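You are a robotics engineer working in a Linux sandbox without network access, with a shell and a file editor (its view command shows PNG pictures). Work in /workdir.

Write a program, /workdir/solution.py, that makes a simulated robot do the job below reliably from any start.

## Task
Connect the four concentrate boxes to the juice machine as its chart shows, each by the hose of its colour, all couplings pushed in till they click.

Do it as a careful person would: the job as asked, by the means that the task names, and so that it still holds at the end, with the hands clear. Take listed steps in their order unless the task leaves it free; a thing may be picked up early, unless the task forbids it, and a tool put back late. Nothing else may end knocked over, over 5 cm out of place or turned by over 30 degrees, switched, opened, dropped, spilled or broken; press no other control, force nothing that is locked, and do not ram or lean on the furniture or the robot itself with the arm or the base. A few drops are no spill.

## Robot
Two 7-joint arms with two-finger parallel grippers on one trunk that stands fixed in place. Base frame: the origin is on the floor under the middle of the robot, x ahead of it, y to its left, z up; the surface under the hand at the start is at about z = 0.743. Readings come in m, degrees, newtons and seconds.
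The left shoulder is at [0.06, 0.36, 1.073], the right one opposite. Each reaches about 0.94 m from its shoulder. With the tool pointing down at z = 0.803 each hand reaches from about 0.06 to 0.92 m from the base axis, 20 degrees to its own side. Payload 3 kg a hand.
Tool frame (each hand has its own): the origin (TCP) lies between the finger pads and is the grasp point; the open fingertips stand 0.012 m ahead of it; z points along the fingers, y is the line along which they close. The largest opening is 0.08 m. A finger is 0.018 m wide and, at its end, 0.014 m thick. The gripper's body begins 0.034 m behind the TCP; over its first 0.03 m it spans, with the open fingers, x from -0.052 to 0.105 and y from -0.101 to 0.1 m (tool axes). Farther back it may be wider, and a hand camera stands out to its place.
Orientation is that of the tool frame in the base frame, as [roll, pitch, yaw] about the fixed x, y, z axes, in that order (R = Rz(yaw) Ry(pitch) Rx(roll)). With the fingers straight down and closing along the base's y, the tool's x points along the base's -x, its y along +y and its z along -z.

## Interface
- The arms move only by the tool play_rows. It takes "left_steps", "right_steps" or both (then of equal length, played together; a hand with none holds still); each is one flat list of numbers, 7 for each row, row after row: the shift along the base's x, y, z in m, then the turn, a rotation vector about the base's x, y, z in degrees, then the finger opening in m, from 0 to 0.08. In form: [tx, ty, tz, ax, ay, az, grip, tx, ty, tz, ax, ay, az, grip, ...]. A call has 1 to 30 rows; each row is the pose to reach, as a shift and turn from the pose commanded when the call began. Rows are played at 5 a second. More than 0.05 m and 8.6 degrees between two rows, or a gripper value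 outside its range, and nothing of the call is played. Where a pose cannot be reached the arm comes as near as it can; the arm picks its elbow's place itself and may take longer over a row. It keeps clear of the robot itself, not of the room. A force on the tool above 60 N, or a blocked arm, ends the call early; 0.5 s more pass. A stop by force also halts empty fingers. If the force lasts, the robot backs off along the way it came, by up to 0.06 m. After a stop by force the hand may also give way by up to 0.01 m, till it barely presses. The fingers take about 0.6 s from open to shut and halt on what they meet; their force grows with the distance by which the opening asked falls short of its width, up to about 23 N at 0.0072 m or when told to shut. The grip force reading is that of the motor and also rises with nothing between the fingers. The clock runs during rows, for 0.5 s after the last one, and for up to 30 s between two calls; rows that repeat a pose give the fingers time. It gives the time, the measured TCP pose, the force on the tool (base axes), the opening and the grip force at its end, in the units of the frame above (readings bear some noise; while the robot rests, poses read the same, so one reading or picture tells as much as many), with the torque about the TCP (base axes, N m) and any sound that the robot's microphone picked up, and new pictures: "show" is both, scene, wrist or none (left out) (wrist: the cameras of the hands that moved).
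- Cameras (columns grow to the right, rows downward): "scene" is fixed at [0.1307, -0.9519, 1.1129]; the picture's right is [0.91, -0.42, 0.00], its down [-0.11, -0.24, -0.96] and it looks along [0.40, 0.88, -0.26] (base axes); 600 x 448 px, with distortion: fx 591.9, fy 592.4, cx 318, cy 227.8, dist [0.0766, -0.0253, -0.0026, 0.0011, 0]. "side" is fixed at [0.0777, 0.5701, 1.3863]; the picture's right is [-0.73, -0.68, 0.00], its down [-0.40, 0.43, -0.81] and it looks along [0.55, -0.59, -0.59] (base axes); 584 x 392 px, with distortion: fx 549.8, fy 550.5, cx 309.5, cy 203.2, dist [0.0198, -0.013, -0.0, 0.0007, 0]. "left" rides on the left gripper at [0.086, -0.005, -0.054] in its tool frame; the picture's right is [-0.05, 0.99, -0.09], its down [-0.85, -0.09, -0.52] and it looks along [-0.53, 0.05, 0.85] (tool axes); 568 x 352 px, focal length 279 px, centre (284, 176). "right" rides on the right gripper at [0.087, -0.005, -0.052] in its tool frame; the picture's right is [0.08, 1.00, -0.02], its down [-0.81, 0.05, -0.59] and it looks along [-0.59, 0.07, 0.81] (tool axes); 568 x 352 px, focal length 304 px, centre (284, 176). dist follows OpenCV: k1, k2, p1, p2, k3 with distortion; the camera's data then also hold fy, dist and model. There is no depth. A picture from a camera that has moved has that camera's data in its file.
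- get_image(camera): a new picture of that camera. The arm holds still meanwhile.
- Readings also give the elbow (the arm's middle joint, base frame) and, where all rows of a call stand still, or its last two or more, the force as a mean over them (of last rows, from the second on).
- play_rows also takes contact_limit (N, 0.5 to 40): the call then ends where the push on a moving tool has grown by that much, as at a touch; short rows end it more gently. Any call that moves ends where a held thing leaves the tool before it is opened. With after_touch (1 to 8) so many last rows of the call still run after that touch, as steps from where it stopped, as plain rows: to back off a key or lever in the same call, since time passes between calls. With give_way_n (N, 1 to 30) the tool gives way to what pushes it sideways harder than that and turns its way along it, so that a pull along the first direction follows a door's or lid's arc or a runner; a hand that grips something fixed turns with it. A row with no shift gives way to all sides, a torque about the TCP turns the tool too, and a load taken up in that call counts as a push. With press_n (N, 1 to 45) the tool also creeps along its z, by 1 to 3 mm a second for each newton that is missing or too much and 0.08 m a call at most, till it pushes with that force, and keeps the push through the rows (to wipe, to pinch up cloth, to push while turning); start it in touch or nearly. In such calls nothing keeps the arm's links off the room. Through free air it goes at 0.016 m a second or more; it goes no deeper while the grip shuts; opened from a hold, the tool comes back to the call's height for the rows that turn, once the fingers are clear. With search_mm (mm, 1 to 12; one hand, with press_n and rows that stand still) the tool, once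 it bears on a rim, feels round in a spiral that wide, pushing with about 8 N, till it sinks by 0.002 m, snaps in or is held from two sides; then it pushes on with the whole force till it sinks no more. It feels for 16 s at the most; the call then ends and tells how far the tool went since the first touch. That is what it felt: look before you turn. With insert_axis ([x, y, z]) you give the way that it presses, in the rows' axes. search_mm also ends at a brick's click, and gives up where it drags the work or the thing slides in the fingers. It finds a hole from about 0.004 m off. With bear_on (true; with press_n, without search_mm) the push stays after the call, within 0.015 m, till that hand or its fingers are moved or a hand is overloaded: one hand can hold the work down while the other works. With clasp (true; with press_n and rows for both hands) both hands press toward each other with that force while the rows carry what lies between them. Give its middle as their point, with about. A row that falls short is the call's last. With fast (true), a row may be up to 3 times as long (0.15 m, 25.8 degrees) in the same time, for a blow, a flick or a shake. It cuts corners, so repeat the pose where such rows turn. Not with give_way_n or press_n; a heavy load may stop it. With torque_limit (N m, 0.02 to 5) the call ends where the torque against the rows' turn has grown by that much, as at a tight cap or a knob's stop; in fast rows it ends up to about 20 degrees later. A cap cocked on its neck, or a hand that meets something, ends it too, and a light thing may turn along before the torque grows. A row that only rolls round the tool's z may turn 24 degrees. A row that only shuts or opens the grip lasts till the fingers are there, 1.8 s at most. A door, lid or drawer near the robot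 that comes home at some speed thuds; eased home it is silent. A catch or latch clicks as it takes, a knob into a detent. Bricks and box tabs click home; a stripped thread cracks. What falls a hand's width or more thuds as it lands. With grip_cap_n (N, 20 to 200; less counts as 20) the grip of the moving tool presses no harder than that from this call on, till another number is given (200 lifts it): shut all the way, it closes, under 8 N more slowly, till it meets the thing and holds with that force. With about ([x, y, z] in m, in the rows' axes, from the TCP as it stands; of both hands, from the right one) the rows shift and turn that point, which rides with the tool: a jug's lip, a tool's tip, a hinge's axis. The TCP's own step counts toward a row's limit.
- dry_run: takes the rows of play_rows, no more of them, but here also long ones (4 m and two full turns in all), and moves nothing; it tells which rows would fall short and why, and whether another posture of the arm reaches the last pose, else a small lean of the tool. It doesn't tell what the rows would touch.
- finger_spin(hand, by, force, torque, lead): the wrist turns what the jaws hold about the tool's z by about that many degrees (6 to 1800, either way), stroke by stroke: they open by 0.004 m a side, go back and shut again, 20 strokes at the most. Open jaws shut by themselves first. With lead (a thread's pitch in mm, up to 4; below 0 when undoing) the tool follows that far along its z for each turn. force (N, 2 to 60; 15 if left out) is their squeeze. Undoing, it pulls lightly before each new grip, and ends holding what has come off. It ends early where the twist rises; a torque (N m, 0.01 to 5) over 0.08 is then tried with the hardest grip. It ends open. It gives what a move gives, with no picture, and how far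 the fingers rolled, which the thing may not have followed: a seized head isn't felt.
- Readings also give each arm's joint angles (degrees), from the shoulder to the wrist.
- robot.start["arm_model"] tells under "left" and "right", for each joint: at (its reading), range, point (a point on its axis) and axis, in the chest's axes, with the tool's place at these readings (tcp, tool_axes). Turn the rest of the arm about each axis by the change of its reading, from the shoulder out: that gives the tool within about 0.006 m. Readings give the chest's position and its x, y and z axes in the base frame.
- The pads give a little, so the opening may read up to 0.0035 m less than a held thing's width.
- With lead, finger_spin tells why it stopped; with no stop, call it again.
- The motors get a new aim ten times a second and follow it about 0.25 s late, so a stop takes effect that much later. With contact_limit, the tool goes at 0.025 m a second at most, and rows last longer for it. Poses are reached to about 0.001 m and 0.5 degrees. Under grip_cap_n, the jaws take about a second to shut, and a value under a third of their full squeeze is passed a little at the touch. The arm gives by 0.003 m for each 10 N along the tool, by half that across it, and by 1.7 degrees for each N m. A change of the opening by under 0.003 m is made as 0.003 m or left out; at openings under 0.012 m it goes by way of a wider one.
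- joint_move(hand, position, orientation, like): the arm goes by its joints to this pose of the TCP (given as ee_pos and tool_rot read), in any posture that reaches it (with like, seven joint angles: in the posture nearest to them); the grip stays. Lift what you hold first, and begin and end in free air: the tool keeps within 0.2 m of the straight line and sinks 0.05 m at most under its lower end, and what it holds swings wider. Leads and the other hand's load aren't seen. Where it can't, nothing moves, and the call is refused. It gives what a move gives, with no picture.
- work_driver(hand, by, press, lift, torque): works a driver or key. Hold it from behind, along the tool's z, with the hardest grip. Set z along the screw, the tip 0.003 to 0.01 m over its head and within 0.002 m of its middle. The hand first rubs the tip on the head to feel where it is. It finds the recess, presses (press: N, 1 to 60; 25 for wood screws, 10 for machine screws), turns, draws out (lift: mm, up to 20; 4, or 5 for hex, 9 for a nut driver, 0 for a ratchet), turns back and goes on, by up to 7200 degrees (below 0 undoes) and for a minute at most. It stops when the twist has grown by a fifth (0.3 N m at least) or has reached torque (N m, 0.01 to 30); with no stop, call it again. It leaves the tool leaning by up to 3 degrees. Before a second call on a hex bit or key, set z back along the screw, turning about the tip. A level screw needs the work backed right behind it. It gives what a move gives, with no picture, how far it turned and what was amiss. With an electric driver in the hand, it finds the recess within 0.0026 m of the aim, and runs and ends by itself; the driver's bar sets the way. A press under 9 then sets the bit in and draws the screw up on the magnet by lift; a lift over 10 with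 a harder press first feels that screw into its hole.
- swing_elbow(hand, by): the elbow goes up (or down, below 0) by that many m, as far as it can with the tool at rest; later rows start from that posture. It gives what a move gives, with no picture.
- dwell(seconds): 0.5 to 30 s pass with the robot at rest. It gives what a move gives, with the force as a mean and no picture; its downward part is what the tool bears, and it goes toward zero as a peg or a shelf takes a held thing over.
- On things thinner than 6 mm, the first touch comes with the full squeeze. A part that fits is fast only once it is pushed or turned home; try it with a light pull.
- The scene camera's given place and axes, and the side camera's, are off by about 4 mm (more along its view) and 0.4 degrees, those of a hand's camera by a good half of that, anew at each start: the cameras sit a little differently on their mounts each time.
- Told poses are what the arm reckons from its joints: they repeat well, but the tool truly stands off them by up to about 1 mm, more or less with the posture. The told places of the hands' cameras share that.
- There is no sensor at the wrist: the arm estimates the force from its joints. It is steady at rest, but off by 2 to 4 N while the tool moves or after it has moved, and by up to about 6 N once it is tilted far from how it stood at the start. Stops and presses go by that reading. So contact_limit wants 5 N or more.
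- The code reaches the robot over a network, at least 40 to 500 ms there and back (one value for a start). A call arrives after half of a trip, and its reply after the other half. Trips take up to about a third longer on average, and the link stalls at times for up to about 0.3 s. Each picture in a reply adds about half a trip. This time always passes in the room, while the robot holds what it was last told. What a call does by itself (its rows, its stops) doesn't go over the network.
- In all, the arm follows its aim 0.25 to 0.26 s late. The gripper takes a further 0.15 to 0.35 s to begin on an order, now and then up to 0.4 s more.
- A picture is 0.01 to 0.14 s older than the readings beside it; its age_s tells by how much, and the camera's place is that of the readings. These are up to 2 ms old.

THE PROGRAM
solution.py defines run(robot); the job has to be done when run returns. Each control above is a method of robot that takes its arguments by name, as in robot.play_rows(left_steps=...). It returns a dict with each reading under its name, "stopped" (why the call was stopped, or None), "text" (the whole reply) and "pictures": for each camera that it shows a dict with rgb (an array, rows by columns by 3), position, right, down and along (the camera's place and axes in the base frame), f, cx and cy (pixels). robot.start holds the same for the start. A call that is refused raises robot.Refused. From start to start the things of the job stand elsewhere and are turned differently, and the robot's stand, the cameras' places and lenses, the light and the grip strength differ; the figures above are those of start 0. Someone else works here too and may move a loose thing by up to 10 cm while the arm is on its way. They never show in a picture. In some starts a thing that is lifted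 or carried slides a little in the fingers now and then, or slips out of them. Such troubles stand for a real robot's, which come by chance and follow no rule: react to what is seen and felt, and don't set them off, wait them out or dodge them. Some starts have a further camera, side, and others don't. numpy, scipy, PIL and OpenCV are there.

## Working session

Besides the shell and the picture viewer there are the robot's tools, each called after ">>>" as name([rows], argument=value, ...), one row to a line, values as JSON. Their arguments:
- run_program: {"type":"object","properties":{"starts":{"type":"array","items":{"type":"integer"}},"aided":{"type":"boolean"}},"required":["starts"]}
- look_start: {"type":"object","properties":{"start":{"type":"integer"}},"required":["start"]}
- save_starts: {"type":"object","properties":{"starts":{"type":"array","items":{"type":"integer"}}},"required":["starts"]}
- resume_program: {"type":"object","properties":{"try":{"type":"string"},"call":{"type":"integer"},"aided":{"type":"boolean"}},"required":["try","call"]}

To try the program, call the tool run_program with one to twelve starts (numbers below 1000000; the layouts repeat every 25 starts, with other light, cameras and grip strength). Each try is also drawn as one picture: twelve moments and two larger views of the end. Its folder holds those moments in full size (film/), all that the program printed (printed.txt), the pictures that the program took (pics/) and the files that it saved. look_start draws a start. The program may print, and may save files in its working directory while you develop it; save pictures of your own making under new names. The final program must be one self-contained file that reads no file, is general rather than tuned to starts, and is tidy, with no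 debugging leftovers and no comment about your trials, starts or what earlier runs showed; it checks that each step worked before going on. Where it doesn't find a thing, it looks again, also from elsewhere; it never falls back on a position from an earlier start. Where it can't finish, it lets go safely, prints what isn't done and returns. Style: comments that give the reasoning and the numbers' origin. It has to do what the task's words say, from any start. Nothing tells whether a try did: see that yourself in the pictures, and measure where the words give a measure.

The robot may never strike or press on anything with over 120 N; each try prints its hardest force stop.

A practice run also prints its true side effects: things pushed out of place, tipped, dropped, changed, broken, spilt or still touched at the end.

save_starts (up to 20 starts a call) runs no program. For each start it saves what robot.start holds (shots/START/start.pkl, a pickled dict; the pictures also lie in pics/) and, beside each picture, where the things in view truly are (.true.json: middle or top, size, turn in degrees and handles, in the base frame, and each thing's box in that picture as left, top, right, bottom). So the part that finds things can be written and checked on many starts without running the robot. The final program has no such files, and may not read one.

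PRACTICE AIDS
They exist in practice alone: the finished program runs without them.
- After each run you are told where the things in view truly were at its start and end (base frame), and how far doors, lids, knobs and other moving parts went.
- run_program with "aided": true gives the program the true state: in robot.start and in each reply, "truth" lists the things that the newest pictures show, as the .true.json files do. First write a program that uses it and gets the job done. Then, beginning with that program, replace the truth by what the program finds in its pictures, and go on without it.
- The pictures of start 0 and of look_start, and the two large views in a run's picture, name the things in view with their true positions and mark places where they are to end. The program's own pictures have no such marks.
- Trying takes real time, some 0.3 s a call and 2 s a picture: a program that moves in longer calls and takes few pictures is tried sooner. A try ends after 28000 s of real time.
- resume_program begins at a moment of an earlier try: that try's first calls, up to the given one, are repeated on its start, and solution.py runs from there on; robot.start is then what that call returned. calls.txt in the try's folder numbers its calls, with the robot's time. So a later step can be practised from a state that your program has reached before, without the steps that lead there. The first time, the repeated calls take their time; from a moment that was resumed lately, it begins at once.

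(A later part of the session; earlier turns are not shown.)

View /workdir/view/b.png

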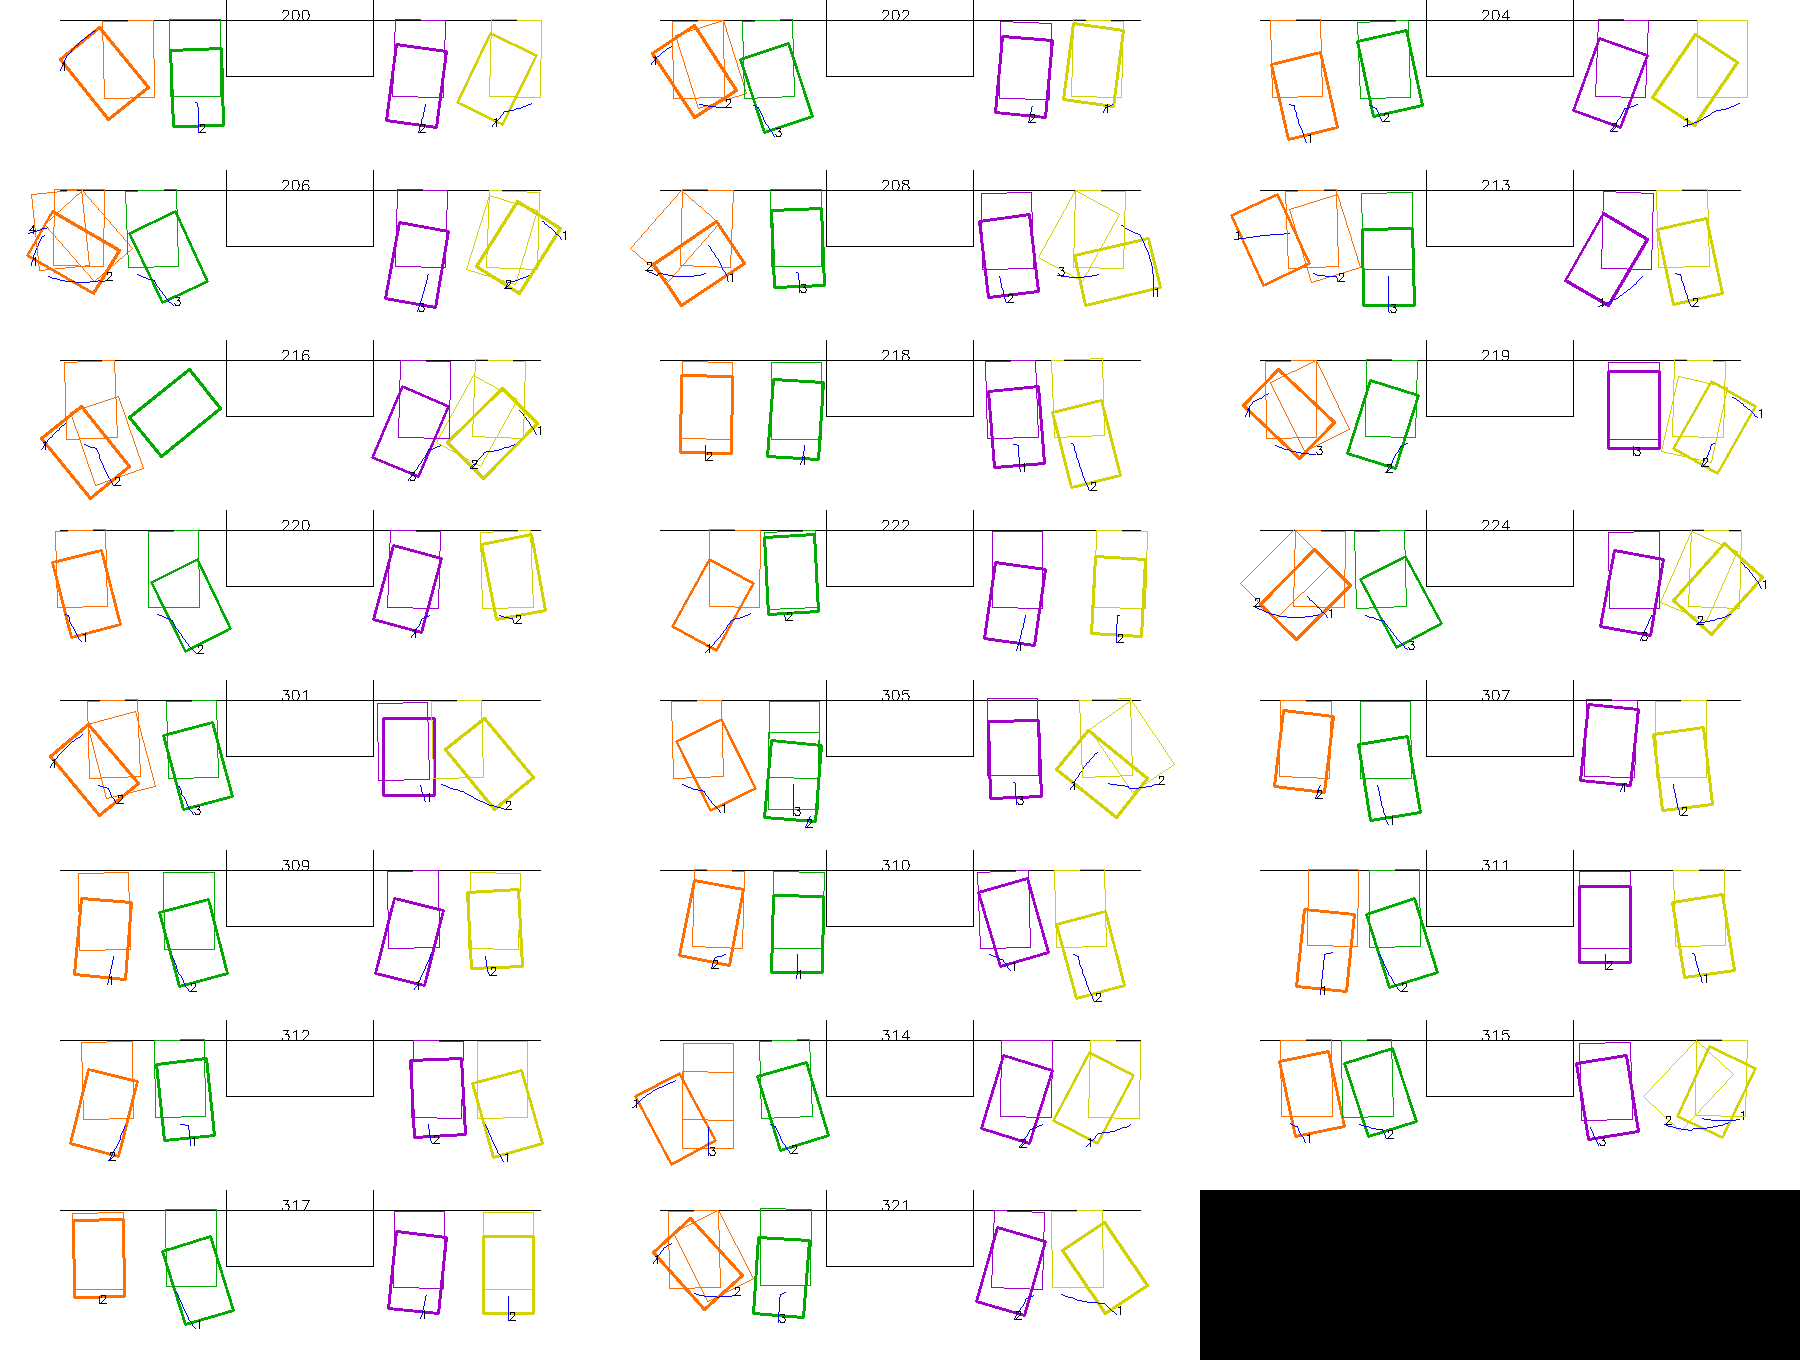

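```bash
cd /workdir && ls -la . src dev runs | head -120
```

```text
.:
total 56
drwxr-xr-x  9 agent agent  4096 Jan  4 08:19 .
drwxr-xr-x 22 root  root   4096 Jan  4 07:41 ..
drwxr-xr-x  2 agent agent  4096 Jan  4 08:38 dev
drwxr-xr-x  2 agent agent  4096 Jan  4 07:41 pics
drwxr-xr-x 51 agent agent  4096 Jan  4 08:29 runs
drwxr-xr-x 33 agent agent  4096 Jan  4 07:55 shots
-rw-r--r--  1 agent agent 14568 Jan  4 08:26 solution.py
drwxr-xr-x  2 agent agent  4096 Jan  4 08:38 src
drwxr-xr-x  3 agent agent  4096 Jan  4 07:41 start0
drwxr-xr-x  2 agent agent  4096 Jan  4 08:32 view

dev:
total 52
drwxr-xr-x 2 agent agent 4096 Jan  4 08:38 .
drwxr-xr-x 9 agent agent 4096 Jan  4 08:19 ..
-rw-r--r-- 1 agent agent 2211 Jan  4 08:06 base.py
-rw-r--r-- 1 agent agent  719 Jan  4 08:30 data.py
-rw-r--r-- 1 agent agent 1682 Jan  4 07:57 geo.py
-rw-r--r-- 1 agent agent  274 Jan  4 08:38 lib.py
-rw-r--r-- 1 agent agent  759 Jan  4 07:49 mont.py
-rw-r--r-- 1 agent agent 1266 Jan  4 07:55 plan_view.py
-rw-r--r-- 1 agent agent  817 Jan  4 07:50 stats.py
-rw-r--r-- 1 agent agent  313 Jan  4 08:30 t1.py
-rw-r--r-- 1 agent agent  395 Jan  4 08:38 t2.py
-rw-r--r-- 1 agent agent 1773 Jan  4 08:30 t3.py
-rw-r--r-- 1 agent agent 1277 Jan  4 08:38 t4.py

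runs:
total 204
drwxr-xr-x 51 agent agent 4096 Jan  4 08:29 .
drwxr-xr-x  9 agent agent 4096 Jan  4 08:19 ..
drwxr-xr-x  3 agent agent 4096 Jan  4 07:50 002_start8
drwxr-xr-x  4 agent agent 4096 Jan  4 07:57 004_start3
drwxr-xr-x  4 agent agent 4096 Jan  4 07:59 005_start3
drwxr-xr-x  4 agent agent 4096 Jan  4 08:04 006_start103
drwxr-xr-x  4 agent agent 4096 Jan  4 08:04 006_start128
drwxr-xr-x  4 agent agent 4096 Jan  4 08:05 006_start28
drwxr-xr-x  4 agent agent 4096 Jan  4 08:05 006_start3
drwxr-xr-x  4 agent agent 4096 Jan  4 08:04 006_start53
drwxr-xr-x  4 agent agent 4096 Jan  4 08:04 006_start78
drwxr-xr-x  4 agent agent 4096 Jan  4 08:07 007_start103
drwxr-xr-x  4 agent agent 4096 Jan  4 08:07 007_start153
drwxr-xr-x  4 agent agent 4096 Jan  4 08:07 007_start28
drwxr-xr-x  4 agent agent 4096 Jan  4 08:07 007_start3
drwxr-xr-x  4 agent agent 4096 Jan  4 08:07 007_start53
drwxr-xr-x  4 agent agent 4096 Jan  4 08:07 007_start78
drwxr-xr-x  4 agent agent 4096 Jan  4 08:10 008_start103
drwxr-xr-x  4 agent agent 4096 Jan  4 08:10 008_start153
drwxr-xr-x  4 agent agent 4096 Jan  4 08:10 008_start28
drwxr-xr-x  4 agent agent 4096 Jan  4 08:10 008_start3
drwxr-xr-x  4 agent agent 4096 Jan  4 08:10 008_start53
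drwxr-xr-x  4 agent agent 4096 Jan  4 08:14 009_start200
drwxr-xr-x  4 agent agent 4096 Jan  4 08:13 009_start202
drwxr-xr-x  4 agent agent 4096 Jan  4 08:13 009_start204
drwxr-xr-x  4 agent agent 4096 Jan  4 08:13 009_start206
drwxr-xr-x  4 agent agent 4096 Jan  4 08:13 009_start208
drwxr-xr-x  4 agent agent 4096 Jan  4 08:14 009_start213
drwxr-xr-x  4 agent agent 4096 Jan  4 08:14 009_start216
drwxr-xr-x  4 agent agent 4096 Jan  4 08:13 009_start218
drwxr-xr-x  4 agent agent 4096 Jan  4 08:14 009_start219
drwxr-xr-x  4 agent agent 4096 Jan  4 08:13 009_start220
drwxr-xr-x  4 agent agent 4096 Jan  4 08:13 009_start222
drwxr-xr-x  4 agent agent 4096 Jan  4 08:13 009_start224
drwxr-xr-x  4 agent agent 4096 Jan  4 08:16 010_start103
drwxr-xr-x  4 agent agent 4096 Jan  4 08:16 010_start153
drwxr-xr-x  4 agent agent 4096 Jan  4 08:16 010_start28
drwxr-xr-x  4 agent agent 4096 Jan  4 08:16 010_start3
drwxr-xr-x  4 agent agent 4096 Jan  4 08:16 010_start53
drwxr-xr-x  4 agent agent 4096 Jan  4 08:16 010_start78
drwxr-xr-x  4 agent agent 4096 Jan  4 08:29 011_start301
drwxr-xr-x  4 agent agent 4096 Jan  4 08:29 011_start305
drwxr-xr-x  4 agent agent 4096 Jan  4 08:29 011_start307
drwxr-xr-x  4 agent agent 4096 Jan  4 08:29 011_start309
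drwxr-xr-x  4 agent agent 4096 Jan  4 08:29 011_start310
drwxr-xr-x  4 agent agent 4096 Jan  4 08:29 011_start311
drwxr-xr-x  4 agent agent 4096 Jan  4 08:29 011_start312
drwxr-xr-x  4 agent agent 4096 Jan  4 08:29 011_start314
drwxr-xr-x  4 agent agent 4096 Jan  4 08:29 011_start315
drwxr-xr-x  4 agent agent 4096 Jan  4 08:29 011_start317
drwxr-xr-x  4 agent agent 4096 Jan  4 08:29 011_start321

src:
total 44
drwxr-xr-x 2 agent agent  4096 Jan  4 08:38 .
drwxr-xr-x 9 agent agent  4096 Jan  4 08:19 ..
-rw-r--r-- 1 agent agent  3950 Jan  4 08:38 a_head.py
-rw-r--r-- 1 agent agent 10985 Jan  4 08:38 b_see.py
-rw-r--r-- 1 agent agent  5343 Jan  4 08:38 c_move.py
-rw-r--r-- 1 agent agent  7851 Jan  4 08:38 d_push.py
-rw-r--r-- 1 agent agent  1288 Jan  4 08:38 dev_tail.py
```

```bash
cd /workdir && cat src/a_head.py src/b_see.py
```

```text
"""Connect four concentrate boxes to the juice machine, each by the hose of its colour."""
import itertools
from dataclasses import dataclass

import cv2
import numpy as np
from scipy import ndimage
from scipy.spatial.transform import Rotation

UP = np.array([0.0, 0.0, 1.0])
HANDS = {"left": 1, "right": -1}  # the sign of y on each hand's side
COLOURS = ("orange", "yellow", "green", "purple")  # by rising hue

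# Sizes of the parts in m, by triangulation from the hand cameras and by touch.
BOX_DEPTH, BOX_WIDTH, BOX_HEIGHT = 0.16, 0.105, 0.19
HOLE_HEIGHT = 0.05  # of ports and box sockets alike
HEX_LENGTH, HEX_WIDTH, NIPPLE_LENGTH = 0.030, 0.018, 0.016
HOSE_WIDTH = 0.007

# Once the machine is found, everything is reckoned in its frame: the origin lies on the table
# under the middle of the port block's face, x leads into the machine and y to the left.
PORT_Y = (0.087, 0.029, -0.029, -0.087)  # ports 1 to 4
ROW_Z = (0.325, 0.271, 0.217, 0.163)  # chart rows 1 to 4
CHART_X = 0.049
RAIL_X, RAIL_END_Y = 0.165, 0.5  # the fixed rail behind the boxes
EDGE_X, EDGE_Y = -0.333, 0.6  # the table's front and side edges
# Outlines on the table are rectangles: x, y, heading, half length, half width.
CABINET = np.array([0.249, 0, 0, 0.2, 0.154])
PORT_BLOCK = np.array([0.025, 0, 0, 0.025, 0.124])


# ---------------------------------------------------------------------------------- geometry

def direction(heading):
    """The level unit vector at a heading in degrees, or at each of many."""
    angle = np.radians(heading)
    return np.stack([np.cos(angle), np.sin(angle), np.zeros_like(angle)], -1)


def heading_of(vector):
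    return np.degrees(np.arctan2(vector[..., 1], vector[..., 0]))


def wrap(angle, period=360):
    return (angle + period / 2) % period - period / 2


def steps(low, high, step):
    """From low to high, both included."""
    return np.arange(low, high + step / 2, step)


def ramp(value, low, high):
    return np.clip((value - low) / (high - low), 0, 1)


@dataclass
class Frame:
    """An upright frame: a place and a heading in degrees."""
    origin: np.ndarray
    heading: float = 0.0

    @property
    def axes(self):
        return np.array([direction(self.heading), direction(self.heading + 90), UP])

    def world(self, points):
        return self.origin + np.asarray(points) @ self.axes

    def local(self, points):
        return (np.asarray(points) - self.origin) @ self.axes.T


def grid(x, y, z):
    """All points with these coordinates; two ranges and one number make a plane."""
    return np.squeeze(np.stack(np.meshgrid(x, y, z, indexing="ij"), -1))


def rectangle(place, heading, back, front, half_width):
    """The outline that reaches from back to front of a place along a heading; also for arrays."""
    middle = place[..., :2] + direction(heading)[..., :2] * (front + back) / 2
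    parts = (middle[..., 0], middle[..., 1], heading, (front - back) / 2, half_width)
    return np.stack(np.broadcast_arrays(*parts), -1)


def box_outline(place, heading):
    return rectangle(place, heading, -BOX_DEPTH / 2, BOX_DEPTH / 2, BOX_WIDTH / 2)


def gap(outlines, obstacles):
    """The gap from each outline to the nearest obstacle, along the best separating axis; below 0
    where they overlap."""
    def beyond_sides(one, other):
        x, y, heading, length, width = np.moveaxis(one, -1, 0)
        dx, dy = other[..., 0] - x, other[..., 1] - y
        own, turn = np.radians(heading), np.radians(other[..., 2] - heading)
        cos, sin = np.abs(np.cos(turn)), np.abs(np.sin(turn))
        return np.maximum(
            np.abs(dx * np.cos(own) + dy * np.sin(own)) - length - other[..., 3] * cos - other[..., 4] * sin,
            np.abs(dy * np.cos(own) - dx * np.sin(own)) - width - other[..., 3] * sin - other[..., 4] * cos)

    return np.min([np.maximum(beyond_sides(outlines, obstacle), beyond_sides(obstacle, outlines))
                   for obstacle in obstacles], 0)


# ------------------------------------------------------------------------------------ seeing

class View:
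    """A hand camera's picture that can be read at points given in a frame."""

    def __init__(self, picture, frame, cast=1.0):
        self.position = frame.local(picture["position"])
        self.axes = np.array([picture["right"], picture["down"], picture["along"]]) @ frame.axes.T
        self.focal, self.centre = picture["f"], np.array([picture["cx"], picture["cy"]])
        rgb = np.asarray(picture["rgb"], np.float32)
        # The colour cast is divided out, less so near 255, where clipping has already removed it.
        self.rgb = np.float32(rgb / (cast + (1 - cast) * (rgb / 255) ** 12))
        self.layers = colour_layers(self.rgb)

    def pixels(self, points):
        seen = (np.asarray(points) - self.position) @ self.axes.T
        return seen[..., :2] / np.maximum(seen[..., 2:], 1e-3) * self.focal + self.centre

    def read(self, points, image=None):
        """The picture, or a layer of its size, at a grid of points; 0 where out of view."""
        at = np.float32(self.pixels(points))
        return cv2.remap(self.rgb if image is None else image, at, None, cv2.INTER_LINEAR)

    def blank(self, corners):
        """Take a convex thing out of the colour layers."""
        pixels = np.clip(self.pixels(corners.reshape(-1, 3)), -20000, 20000)
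        for layer in self.layers.values():
            cv2.fillConvexPoly(layer, cv2.convexHull(np.int32(pixels)), 0)


def nearest_view(views, point):
    return min(views, key=lambda view: np.linalg.norm(view.position - point))


def colour_layers(rgb):
    """For each colour, from 0 to 1, how clearly each pixel has it."""
    hue, saturation, value = cv2.split(cv2.cvtColor(rgb, cv2.COLOR_RGB2HSV))
    vivid = ramp(saturation, 0.08, 0.33) * ramp(saturation * value, 15, 40)
    # Floor tiles and bare cardboard are faintly warm, so warm colours have to be stronger.
    warm = ramp(saturation, 0.12, 0.42) * ramp(saturation * value, 35, 65) * (hue > 10) * (hue < 75)
    # Bright light shifts orange toward yellow, so the border between them rises with it.
    yellow = ramp(hue - 8.5 * ramp(value, 120, 220), 33, 39)
    layers = (warm * (1 - yellow), warm * yellow,
              vivid * (hue >= 75) * (hue < 150), vivid * (hue > 250) * (hue < 320))
    return dict(zip(COLOURS, np.float32(layers)))


def colour_cast(view):
    """A camera's colour cast, from the grey steel of the table."""
    table = view.read(grid(steps(-0.32, -0.08, 0.004), steps(-0.55, 0.55, 0.004), 0))
    high, low = table.max(2), table.min(2)
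    grey = table[(low > 0.6 * high) & (high > 60) & (high < 235)]
    return np.median(grey / grey.mean(1, keepdims=True), 0) if len(grey) else 1.0


def main_hue(rgb):
    """The hue of a patch's paint; lettering covers less than half of it."""
    hue, saturation, value = cv2.split(cv2.cvtColor(rgb, cv2.COLOR_RGB2HSV))
    purity = saturation * value / (value + 40)
    return np.median(hue[purity >= np.median(purity)])


def by_hue(hues):
    """Which of four hues is each colour's, by their order; None unless they are four distinct ones."""
    if len(hues) != len(COLOURS) or np.diff(np.sort(hues)).min() < 8:
        return None
    return dict(zip(COLOURS, np.argsort(hues)))


def match(image, template, mask=None):
    """Normalised correlation of a template at each place where it lies wholly in the image."""
    mask = None if mask is None else np.uint8(mask)
    score = cv2.matchTemplate(image, np.float32(template), cv2.TM_CCOEFF_NORMED, mask=mask)
    return np.where(np.abs(score) <= 1, score, 0)


def cover(image, template):
    """The image's mean under a template, at the same places as match."""
    return cv2.matchTemplate(image, np.float32(template / template.sum()), cv2.TM_CCORR)


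def peaks(score, cells_apart, least):
    return np.argwhere((score == ndimage.maximum_filter(score, int(cells_apart))) & (score > least))


def distinct(fits, apart):
    """Of (score, frame) pairs, best first, those that don't lie near a better one."""
    kept = []
    for score, frame in sorted(fits, key=lambda fit: -fit[0]):
        if all(np.linalg.norm(frame.origin - other.origin) > apart for _, other in kept):
            kept.append((score, frame))
    return kept


def best_of(fits):
    """The frame of the best of some (score, frame) pairs; None if there are none."""
    return max(fits, key=lambda fit: fit[0], default=(0, None))[1]


def padded(offsets, span):
    """The range that a template of this span covers when shifted by each of the offsets."""
    return offsets[0] + span[0] + (span[1] - span[0]) * np.arange(len(offsets) + len(span) - 1)


def fit_chart(views, guess, turns, xs, y_reach, z_reach, step):
    """Machine frames near a guess in which the chart's pattern of ink fits, with their scores."""
    y, z = steps(-0.14, 0.14, step), steps(0.133, 0.359, step)
    Y, Z = np.meshgrid(y, z, indexing="ij")
    off_row = np.min([np.abs(Z - row) for row in ROW_Z], 0)
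    off_number, off_label = np.abs(Y - 0.1105), np.abs(Y + 0.056)
    ink = (off_row < 0.0225) & ((off_number < 0.0215) | (off_label < 0.078))
    ink |= (off_row < 0.005) & (np.abs(Y) < 0.13) | (Z > 0.356)  # joining lines, heading
    lettering = (off_row < 0.019) & ((off_number < 0.015) | (off_label < 0.052))
    ys, zs = steps(-y_reach, y_reach, step), steps(-z_reach, z_reach, step)
    paleness = [view.rgb.min(2) for view in views]  # every ink is dark in some channel
    for turn, x in itertools.product(turns, xs):
        frame = Frame(guess.origin, guess.heading + turn)
        plane = frame.world(grid(CHART_X + x, padded(ys, y), padded(zs, z)))
        score = np.mean([match(view.read(plane, pale), ~ink, ~lettering)
                         for view, pale in zip(views, paleness)], 0)
        for i, j in peaks(score, 0.05 / step, 0.45):
            yield score[i, j], Frame(frame.world([x, ys[i], zs[j]]), frame.heading)


def find_machine(views):
    """The machine's frame, or None if its chart isn't seen."""
    ahead = Frame(np.array([0.78, 0.0, 0.743]))  # within reach, at the told height of the table
    rough = best_of(fit_chart(views, ahead, steps(-30, 30, 6), steps(-0.24, 0.24, 0.012), 0.6, 0.03, 0.005))
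    if rough is None:
        return None
    fine = fit_chart(views, rough, steps(-5, 5, 0.5), steps(-0.012, 0.012, 0.002), 0.012, 0.009, 0.0015)
    return best_of(fit for fit in fine if fit[0] > 0.6)


def read_chart(views):
    """The index of the port for each colour, or None if the labels aren't clear."""
    labels = [grid(CHART_X, steps(-0.13, 0.018, 0.002), z + steps(-0.019, 0.019, 0.002)) for z in ROW_Z]
    return by_hue([main_hue(np.vstack([view.read(label) for view in views])) for label in labels])


def fit_boxes(view, guess, turns, reach, step):
    """Frames near a guess in which a box's top, coloured with a white tape along it, fits."""
    x, y = steps(-0.088, 0.088, step), steps(-0.06, 0.06, step)
    X, Y = np.meshgrid(x, y, indexing="ij")
    top, middle = (np.abs(X) < BOX_DEPTH / 2) & (np.abs(Y) < BOX_WIDTH / 2), np.abs(Y) < 0.021
    shifts = steps(-reach, reach, step)
    # The light comes from above, so a top is paler than the sides, but much brighter.
    value, paleness = view.rgb.max(2), view.rgb.min(2)
    paint = ramp(value - paleness, 10, 45) * value
    for turn in turns:
        frame = Frame(guess.origin, guess.heading + turn)
        plane = frame.world(grid(padded(shifts, x), padded(shifts, y), BOX_HEIGHT))
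        painted, pale = view.read(plane, paint), view.read(plane, paleness)
        score = (match(painted, top & ~middle) + match(pale, top & middle, top | middle)) / 2
        score *= ramp(cover(painted, top & ~middle), 0, 80)
        for i, j in peaks(score, 0.1 / step, 0.45):
            yield score[i, j], Frame(frame.world([shifts[i], shifts[j], 0]), frame.heading)


def box_hue(view, box):
    """A number that orders boxes as their colours. Glare blurs the tops' orange and yellow, which
    the sides keep apart at 24 and 44 degrees; other hues there may be reflections."""
    x, y, _ = box.local(view.position)
    across, band = steps(-0.045, 0.045, 0.003), steps(0.115, 0.175, 0.003)
    side = (grid(np.sign(x) * BOX_DEPTH / 2, across, band) if abs(x) > abs(y)
            else grid(across, np.sign(y) * BOX_WIDTH / 2, band))
    top = grid(across, [-0.045, -0.037, -0.03, 0.03, 0.037, 0.045], BOX_HEIGHT)
    top_hue, side_hue = (main_hue(view.read(box.world(patch))) for patch in (top, side))
    return max(top_hue, 60) + min(side_hue, 45)


def find_boxes(views):
    """By colour, the frame under each box's middle, with x from its socket to its back; None
    unless all four are seen."""
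    rough = [fit for view in views
             for fit in fit_boxes(view, Frame(np.zeros(3)), steps(-90, 80, 10), 0.7, 0.008)]
    fine = [fit for _, guess in distinct(rough, 0.1)[:6]
            for fit in fit_boxes(nearest_view(views, guess.origin), guess, steps(-10, 10, 1), 0.018, 0.001)]
    # A box's ends look alike from above; the socket is in the one toward the table's front.
    boxes = [Frame(box.origin, wrap(box.heading, 180)) for score, box in distinct(fine, 0.1)[:4] if score > 0.6]
    order = by_hue([box_hue(nearest_view(views, box.origin), box) for box in boxes])
    log('boxes', ' | '.join('%.2f h%.0f %.3f %.3f %.0f' % (s, box_hue(nearest_view(views, b.origin), b), *b.origin[:2], wrap(b.heading, 180)) for s, b in sorted(distinct(fine, .1), key=lambda f: -f[1].origin[1])))  #dev
    return order and {colour: boxes[index] for colour, index in order.items()}


def fit_couplings(view, colour, middle, headings, x_reach, y_reach, step):
    """Frames in a level area in which a coupling of a colour fits, with their scores. A
    coupling's frame lies in the middle of its hexagon and heads for the nipple."""
    span = steps(-0.042, 0.042, step)
    xs, ys = steps(-x_reach, x_reach, step), steps(-y_reach, y_reach, step)
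    image = view.read(middle + grid(padded(xs, span), padded(ys, span), 0), view.layers[colour])
    scores = []
    for heading in headings:
        X, Y, _ = np.moveaxis(Frame(np.zeros(3), heading).local(grid(span, span, 0)), -1, 0)
        hexagon = ramp(HEX_LENGTH / 2 - np.abs(X), -step, step) * ramp(0.0102 - np.abs(Y), -step, step)
        # Behind the hexagon come 10 mm of bare ferrule, then the hose; the nipple is white.
        hose = (X < -0.025) * ramp(HOSE_WIDTH / 2 - np.abs(Y), -0.002, 0.002)
        near = (X > -0.04) & (X < 0.034) & (np.abs(Y) < np.where(np.abs(X) < 0.024, 0.017, 0.008))
        near &= (np.abs(X) > 0.015) | (np.abs(Y) > 0.004)  # the upper flat may glare white
        scores.append(match(image, hexagon + hose, near) * ramp(cover(image, hexagon * near), 0.1, 0.3))
    best, which = np.max(scores, 0), np.argmax(scores, 0)
    for i, j in peaks(best, 0.03 / step, 0.55):
        yield best[i, j], Frame(middle + [xs[i], ys[j], 0], headings[which[i, j]])
```

```bash
cd /workdir && cat src/c_move.py src/d_push.py src/dev_tail.py
```

```text
# ------------------------------------------------------------------------------------ moving

FINGERS_DOWN = Rotation.from_euler("y", 180, degrees=True)


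@dataclass
class Pose:
    """A tool pose. The fingers point down and lean by tilt toward the heading, by roll to its
    left; they close across the heading, and the camera trails behind."""
    at: np.ndarray
    heading: float
    tilt: float = 0.0
    roll: float = 0.0

    @property
    def rotation(self):
        angles = [self.heading, -self.tilt, self.roll]
        return Rotation.from_euler("ZYX", angles, degrees=True) * FINGERS_DOWN

    def shifted(self, by):
        return Pose(self.at + by, self.heading, self.tilt, self.roll)

    def at_height(self, z):
        return self.shifted((z - self.at[2]) * UP)

    def way_to(self, goal, step):
        """Poses up to the goal, at most step m and 8 degrees apart (a row may turn 8.6)."""
        start, end = (np.array([*pose.at, pose.heading, pose.tilt, pose.roll]) for pose in (self, goal))
        change = end - start
        turn = np.hypot(abs(change[3]) + abs(change[5]), change[4])
        count = int(max(np.linalg.norm(change[:3]) / step, turn / 8)) + 1
        return [Pose(row[:3], *row[3:]) for row in np.linspace(start, end, count + 1)[1:]]


def camera_pose(place, heading, tilt):
    """The tool pose that puts the hand's camera at a place."""
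    pose = Pose(np.asarray(place), heading, tilt)
    return pose.shifted(-pose.rotation.apply([0.086, -0.005, -0.053]))


class Arms:
    """The robot, moved by poses in a frame, with its latest readings."""

    def __init__(self, robot):
        self.robot, self.last = robot, robot.start
        self.model = robot.start["arm_model"]
        self.frame = Frame(np.zeros(3))
        self.opening = dict.fromkeys(HANDS, 0.08)

    def pose(self, hand):
        rotation = Rotation.from_euler("xyz", self.last[f"{hand}_tool_rot"], degrees=True)
        heading, pitch, roll = (rotation * FINGERS_DOWN.inv()).as_euler("ZYX", degrees=True)
        at = self.frame.local(self.last[f"{hand}_ee_pos"])
        return Pose(at, self.unwound(hand, at, heading - self.frame.heading), -pitch, roll)

    def gap(self, hand):
        return self.last[f"{hand}_finger_gap"]

    def force(self, hand):
        return self.frame.axes @ self.last[f"{hand}_force"]

    def shoulder(self, hand):
        return self.frame.local(np.add(self.last["chest position"], self.model[hand]["point"][0]))

    def easy_heading(self, hand, at):
        """The heading at which the wrist's last joint is in mid range: with the fingers down, that
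        joint reads the heading less the bearing from the shoulder."""
        return np.mean(self.model[hand]["range"][-1]) + heading_of(at - self.shoulder(hand))

    def unwound(self, hand, at, heading):
        """The same heading, as the number that the wrist gets to without passing its limit."""
        easy = self.easy_heading(hand, at)
        return easy + wrap(heading - easy)

    def reserve(self, hand, at, heading, tilt):
        """How far inside the arm's reach poses lie, in m; a degree of the wrist counts as 1 mm.
        The wrist is 0.207 m behind the TCP and gets 0.79 m from the shoulder."""
        fingers = np.sin(np.radians(tilt)) * direction(heading) - np.cos(np.radians(tilt)) * UP
        wrist = at - 0.207 * fingers
        stretch = np.linalg.norm(wrist - self.shoulder(hand), axis=-1)
        twist = np.abs(wrap(heading - self.easy_heading(hand, wrist)))
        return np.minimum(np.minimum(0.79 - stretch, stretch - 0.24), (152 - twist) / 1000)

    def play(self, paths, step=0.045, hold=0, **options):
        """Take each hand through its poses, then rest for hold rows. False if it was stopped."""
        rows = {}
        for hand, path in paths.items():
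            rows[hand] = [self.pose(hand)]
            for goal in path:
                goal = Pose(goal.at, self.unwound(hand, goal.at, goal.heading), goal.tilt, goal.roll)
                rows[hand] += rows[hand][-1].way_to(goal, step)
        count = max(map(len, rows.values())) + hold
        # 20 rows a call keep its whole turn under the 180 degrees that a rotation vector can tell.
        for first in range(1, count, 20):
            call = {}
            for hand, poses in rows.items():
                poses = poses + poses[-1:] * (count - len(poses))
                start = poses[first - 1]
                call[f"{hand}_steps"] = [
                    float(number) for pose in poses[first:first + 20] for number in (
                        *(pose.at - start.at) @ self.frame.axes,
                        *(pose.rotation * start.rotation.inv()).as_rotvec(degrees=True) @ self.frame.axes,
                        self.opening[hand])]
            self.last = self.robot.play_rows(**call, **options)
            trace_call(self, paths, options, first + 20 >= count)  #dev
            if self.last["stopped"]:
                return False
        return True

    def move(self, hand, *path, **options):
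        return self.play({hand: path}, **options)

    def grip(self, hand, opening):
        self.opening[hand] = opening
        self.move(hand, hold=1)

    def picture(self, hand):
        reply = self.robot.get_image(camera=hand)
        trace_picture(self, hand, reply)  #dev
        return reply["pictures"][hand]


# ------------------------------------------------------------------- planning pushes on boxes
# A box slides at 8 to 17 N and a coupling takes up to 20 N to click, so each box has to stand
# square against the rail. It is too wide to grip; the shut fingertips push it there.

# Tilt and height of the pushing tool: low from the side, which can't tip a box, or else with
# the gripper's body above the boxes and only the fingers beside them.
PUSH_STYLES = ((45, 0.10), (25, 0.178), (8, 0.172))
PUSH_STEP = 0.005
FRICTION_RADIUS = 0.095  # a box bears on its corners
LONGEST_SPAN = 0.43  # from port to socket; the hose is 0.52 m long and needs two bends


@dataclass
class Push:
    colour: str
    hand: str
    path: list  # of tool poses, from the first touch on
    result: Frame
    effort: float


def is_backed(place, heading, slack=1.0):
    """Whether a box stands square against the rail."""
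    return (np.abs(heading) < 2 * slack) & (place[..., 0] > RAIL_X - BOX_DEPTH / 2 - 0.005 * slack)


def slot_limits(port_y):
    """Between which y a box has the rail behind it and is in reach of its hose."""
    return max(port_y - LONGEST_SPAN, 0.04 - RAIL_END_Y), min(port_y + LONGEST_SPAN, RAIL_END_Y - 0.04)


def cross(a, b):
    return a[..., 0] * b[..., 1] - a[..., 1] * b[..., 0]


def turned(points, heading):
    return points[..., :1] * direction(heading) + points[..., 1:2] * direction(heading + 90)


def slide(box, contacts, forces):
    """Places and headings, step by step, of a box that is pushed slowly at each of some points in
    some direction (both in its own frame), and whether it still moves freely. It moves along the
    sum of the forces and turns by their torque over the square of the friction radius."""
    place, heading = np.tile(box.origin, (len(forces), 1)), np.full(len(forces), float(box.heading))
    track = [(place, heading, np.full(len(forces), True))]
    for _ in range(44):
        force, arm = direction(heading + forces), turned(contacts, heading)
        spin = cross(arm, force) / FRICTION_RADIUS ** 2
        corner = (BOX_DEPTH * direction(heading)
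                  - BOX_WIDTH * np.sign(heading)[:, None] * direction(heading + 90)) / 2
        on_rail = (place + corner)[:, 0] > RAIL_X
        # The rail holds the hindmost corner still, or lets it slip with a friction of one half.
        lever = np.cross(UP, corner) / FRICTION_RADIUS
        speed = force + np.cross(UP, corner) * spin[:, None]
        holding = lever * ((lever * speed).sum(1) / (1 + (lever ** 2).sum(1)))[:, None] - speed
        way = direction(180 + np.clip(wrap(heading_of(holding) - 180), -27, 27))
        size = -speed[:, 0] / (way[:, 0] + lever[:, 0] * (lever * way).sum(1))
        reaction = way * (np.maximum(size, 0) * on_rail)[:, None]
        shift, spin = force + reaction, spin + cross(corner, reaction) / FRICTION_RADIUS ** 2
        advance = np.linalg.norm(shift + np.cross(UP, arm) * spin[:, None], axis=1)
        free = (advance > 0.4) & ~(on_rail & (np.abs((place + corner)[:, 1]) > RAIL_END_Y - 0.01))
        scale = PUSH_STEP / np.maximum(advance, 0.4)
        place, heading = place + shift * scale[:, None], heading + np.degrees(spin * scale)
        track.append((place, heading, free))
    return map(np.array, zip(*track))


def work_left(colour, place, heading, others, ports):
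    """About how many pushes a box still needs."""
    def slot(place, heading):  # where a push on its front would leave it
        return place[..., 1] + 0.11 * np.sin(np.radians(heading))

    y = slot(place, heading)
    astray = np.abs(y - np.clip(y, *slot_limits(PORT_Y[ports[colour]])))
    astray += np.maximum(0, CABINET[4] + BOX_WIDTH / 2 - np.abs(y))
    for other in others:
        astray += np.maximum(0, BOX_WIDTH + 0.005 - np.abs(y - slot(other.origin, other.heading)))
    done = is_backed(place, heading) & (astray < 0.005)
    return np.where(done, 0, 1.5 + np.abs(heading) / 30 + astray / 0.03)


def good_pushes(arms, colour, boxes, ports, count=10):
    """The most promising pushes on one box that keep box and hand clear of everything else."""
    faces, contacts, slants = [], [], []
    for face, share, slant in itertools.product((0, 90, -90, 180), (-1, -0.5, 0, 0.5, 1), (-20, 0, 20)):
        depth, width = (BOX_DEPTH, BOX_WIDTH) if face % 180 == 0 else (BOX_WIDTH, BOX_DEPTH)
        contacts.append(turned(np.array([-depth / 2, share * (width / 2 - 0.018)]), face))
        faces.append(face)
        slants.append(slant)
    faces, contacts, slants = np.array(faces), np.array(contacts), np.array(slants)
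    place, heading, free = slide(boxes[colour], contacts, faces + slants)
    others = [box for name, box in boxes.items() if name != colour]
    obstacles = [box_outline(box.origin, box.heading) for box in others] + [CABINET, PORT_BLOCK]
    room = gap(box_outline(place, heading), obstacles)
    free &= (room > np.minimum(0.006, room[0] - 0.001)) & (np.abs(heading) < 85)
    free &= (np.abs(place[..., 1]) < np.maximum(EDGE_Y - 0.1, np.abs(place[0, :, 1]) + 0.001))
    touch, facing = place + turned(contacts, heading), heading + faces
    travel = PUSH_STEP * np.arange(len(place))[:, None]
    left = work_left(colour, place, heading, others, ports)
    options = []
    for hand, (style, (tilt, height)) in itertools.product(HANDS, enumerate(PUSH_STYLES)):
        body = rectangle(touch, facing, -0.14, 0.045 - tilt / 900, 0.102)
        fingers = rectangle(touch, facing, -0.03 - tilt / 2500, 0, 0.018)
        clear = gap(body if height < 0.15 else fingers, obstacles) > 0.005
        clear &= gap(body, [CABINET]) > 0.012
        at = touch - fingertip_lead(tilt) * direction(facing) + height * UP
        possible = np.logical_and.accumulate(free & clear & (arms.reserve(hand, at, facing, tilt) > 0))
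        effort = 1 + 2 * travel + np.abs(slants) / 100 + 0.1 * style + 0.3 * (HANDS[hand] * place[0, 0, 1] < 0)
        total = np.where(possible & (travel > 0), left + effort, np.inf)
        options += [(total[end, k], k, end, hand, tilt, at, effort[end, k])
                    for k, end in enumerate(total.argmin(0)) if np.isfinite(total[end, k])]
    pushes = {}
    for _, k, end, hand, tilt, at, effort in sorted(options, key=lambda option: option[0]):
        # One push for each face and sense of turning keeps the choice varied.
        kind = (faces[k], np.round((heading[end, k] - heading[0, k]) / 15), np.round(place[end, k, 1] / 0.025))
        if kind not in pushes and len(pushes) < count:
            path = [Pose(at[i, k], facing[i, k], tilt) for i in range(end + 1)]
            pushes[kind] = Push(colour, hand, path, Frame(place[end, k], heading[end, k]), effort)
    return pushes.values()


def fingertip_lead(tilt):
    """How far the fingertips' front edge stands ahead of the TCP."""
    return 0.012 * np.sin(np.radians(tilt)) + 0.009 * np.cos(np.radians(tilt))


def plan_pushes(arms, boxes, movable, ports):
    """A short series of pushes that backs the movable boxes, or gets nearest to it: a beam search."""
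    def left(state):
        return sum(work_left(colour, state[colour].origin, state[colour].heading,
                             [box for name, box in state.items() if name != colour], ports)
                   for colour in movable)

    def cost(node):
        return 1.5 * left(node[1]) + sum(push.effort for push in node[0])

    beam, seen = [([], boxes)], []
    for _ in range(6):
        grown = [(pushes + [push], {**state, colour: push.result})
                 for pushes, state in beam for colour in movable
                 for push in good_pushes(arms, colour, state, ports)]
        beam = sorted(grown, key=cost)[:8]
        seen += beam
        if not beam or left(beam[0][1]) == 0:
            break
    return min(seen, key=lambda node: (left(node[1]) > 0, cost(node)), default=([], None))[0]




import sys, pickle, time
_out = sys.stdout
_log = open('log.txt', 'w', buffering=1)
_n = [0, 0]
np.set_printoptions(precision=4, suppress=True, linewidth=200)
def log(*a): print(*a, file=_log)
def trace_call(arms, paths, options, final=True):
    l = arms.last; _n[1] += 1
    extra = [x[:150] for x in l['text'].split('\n') if not x.startswith(('left', 'right', 'chest', 'clock', 'pictures', 'truth', 'stopped')) or 'reach' in x[:40] or 'clear' in x[:80]]
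    for h in paths:
        p = arms.pose(h)
        miss = np.linalg.norm(paths[h][-1].at - p.at) if len(paths[h]) and final else 0
        log(f"  c{_n[1]} t{l['clock']} {h[0]}", p.at, '%.0f %.0f %.0f' % (p.heading, p.tilt, p.roll), 'F', l[h + '_force'], 'gap', l[h + '_finger_gap'],
            'MISS %.3f' % miss if miss > .004 and not l['stopped'] else '', {k: v for k, v in options.items() if k != 'insert_axis'} or '', (l['stopped'] or '').split('): ')[-1][:60], extra or '')
def trace_picture(arms, hand, reply):
    _n[0] += 1; _n[1] += 1
    log(f'  c{_n[1]} picture p{_n[0]:03d}_{hand}')
    pickle.dump({'pic': reply['pictures'][hand], 'truth': reply.get('truth'), 'state': {k: v for k, v in arms.last.items() if k not in ('pictures', 'truth')}, 'note': dict(NOTE)}, open(f'p{_n[0]:03d}_{hand}.pkl', 'wb'))
NOTE = {}
```

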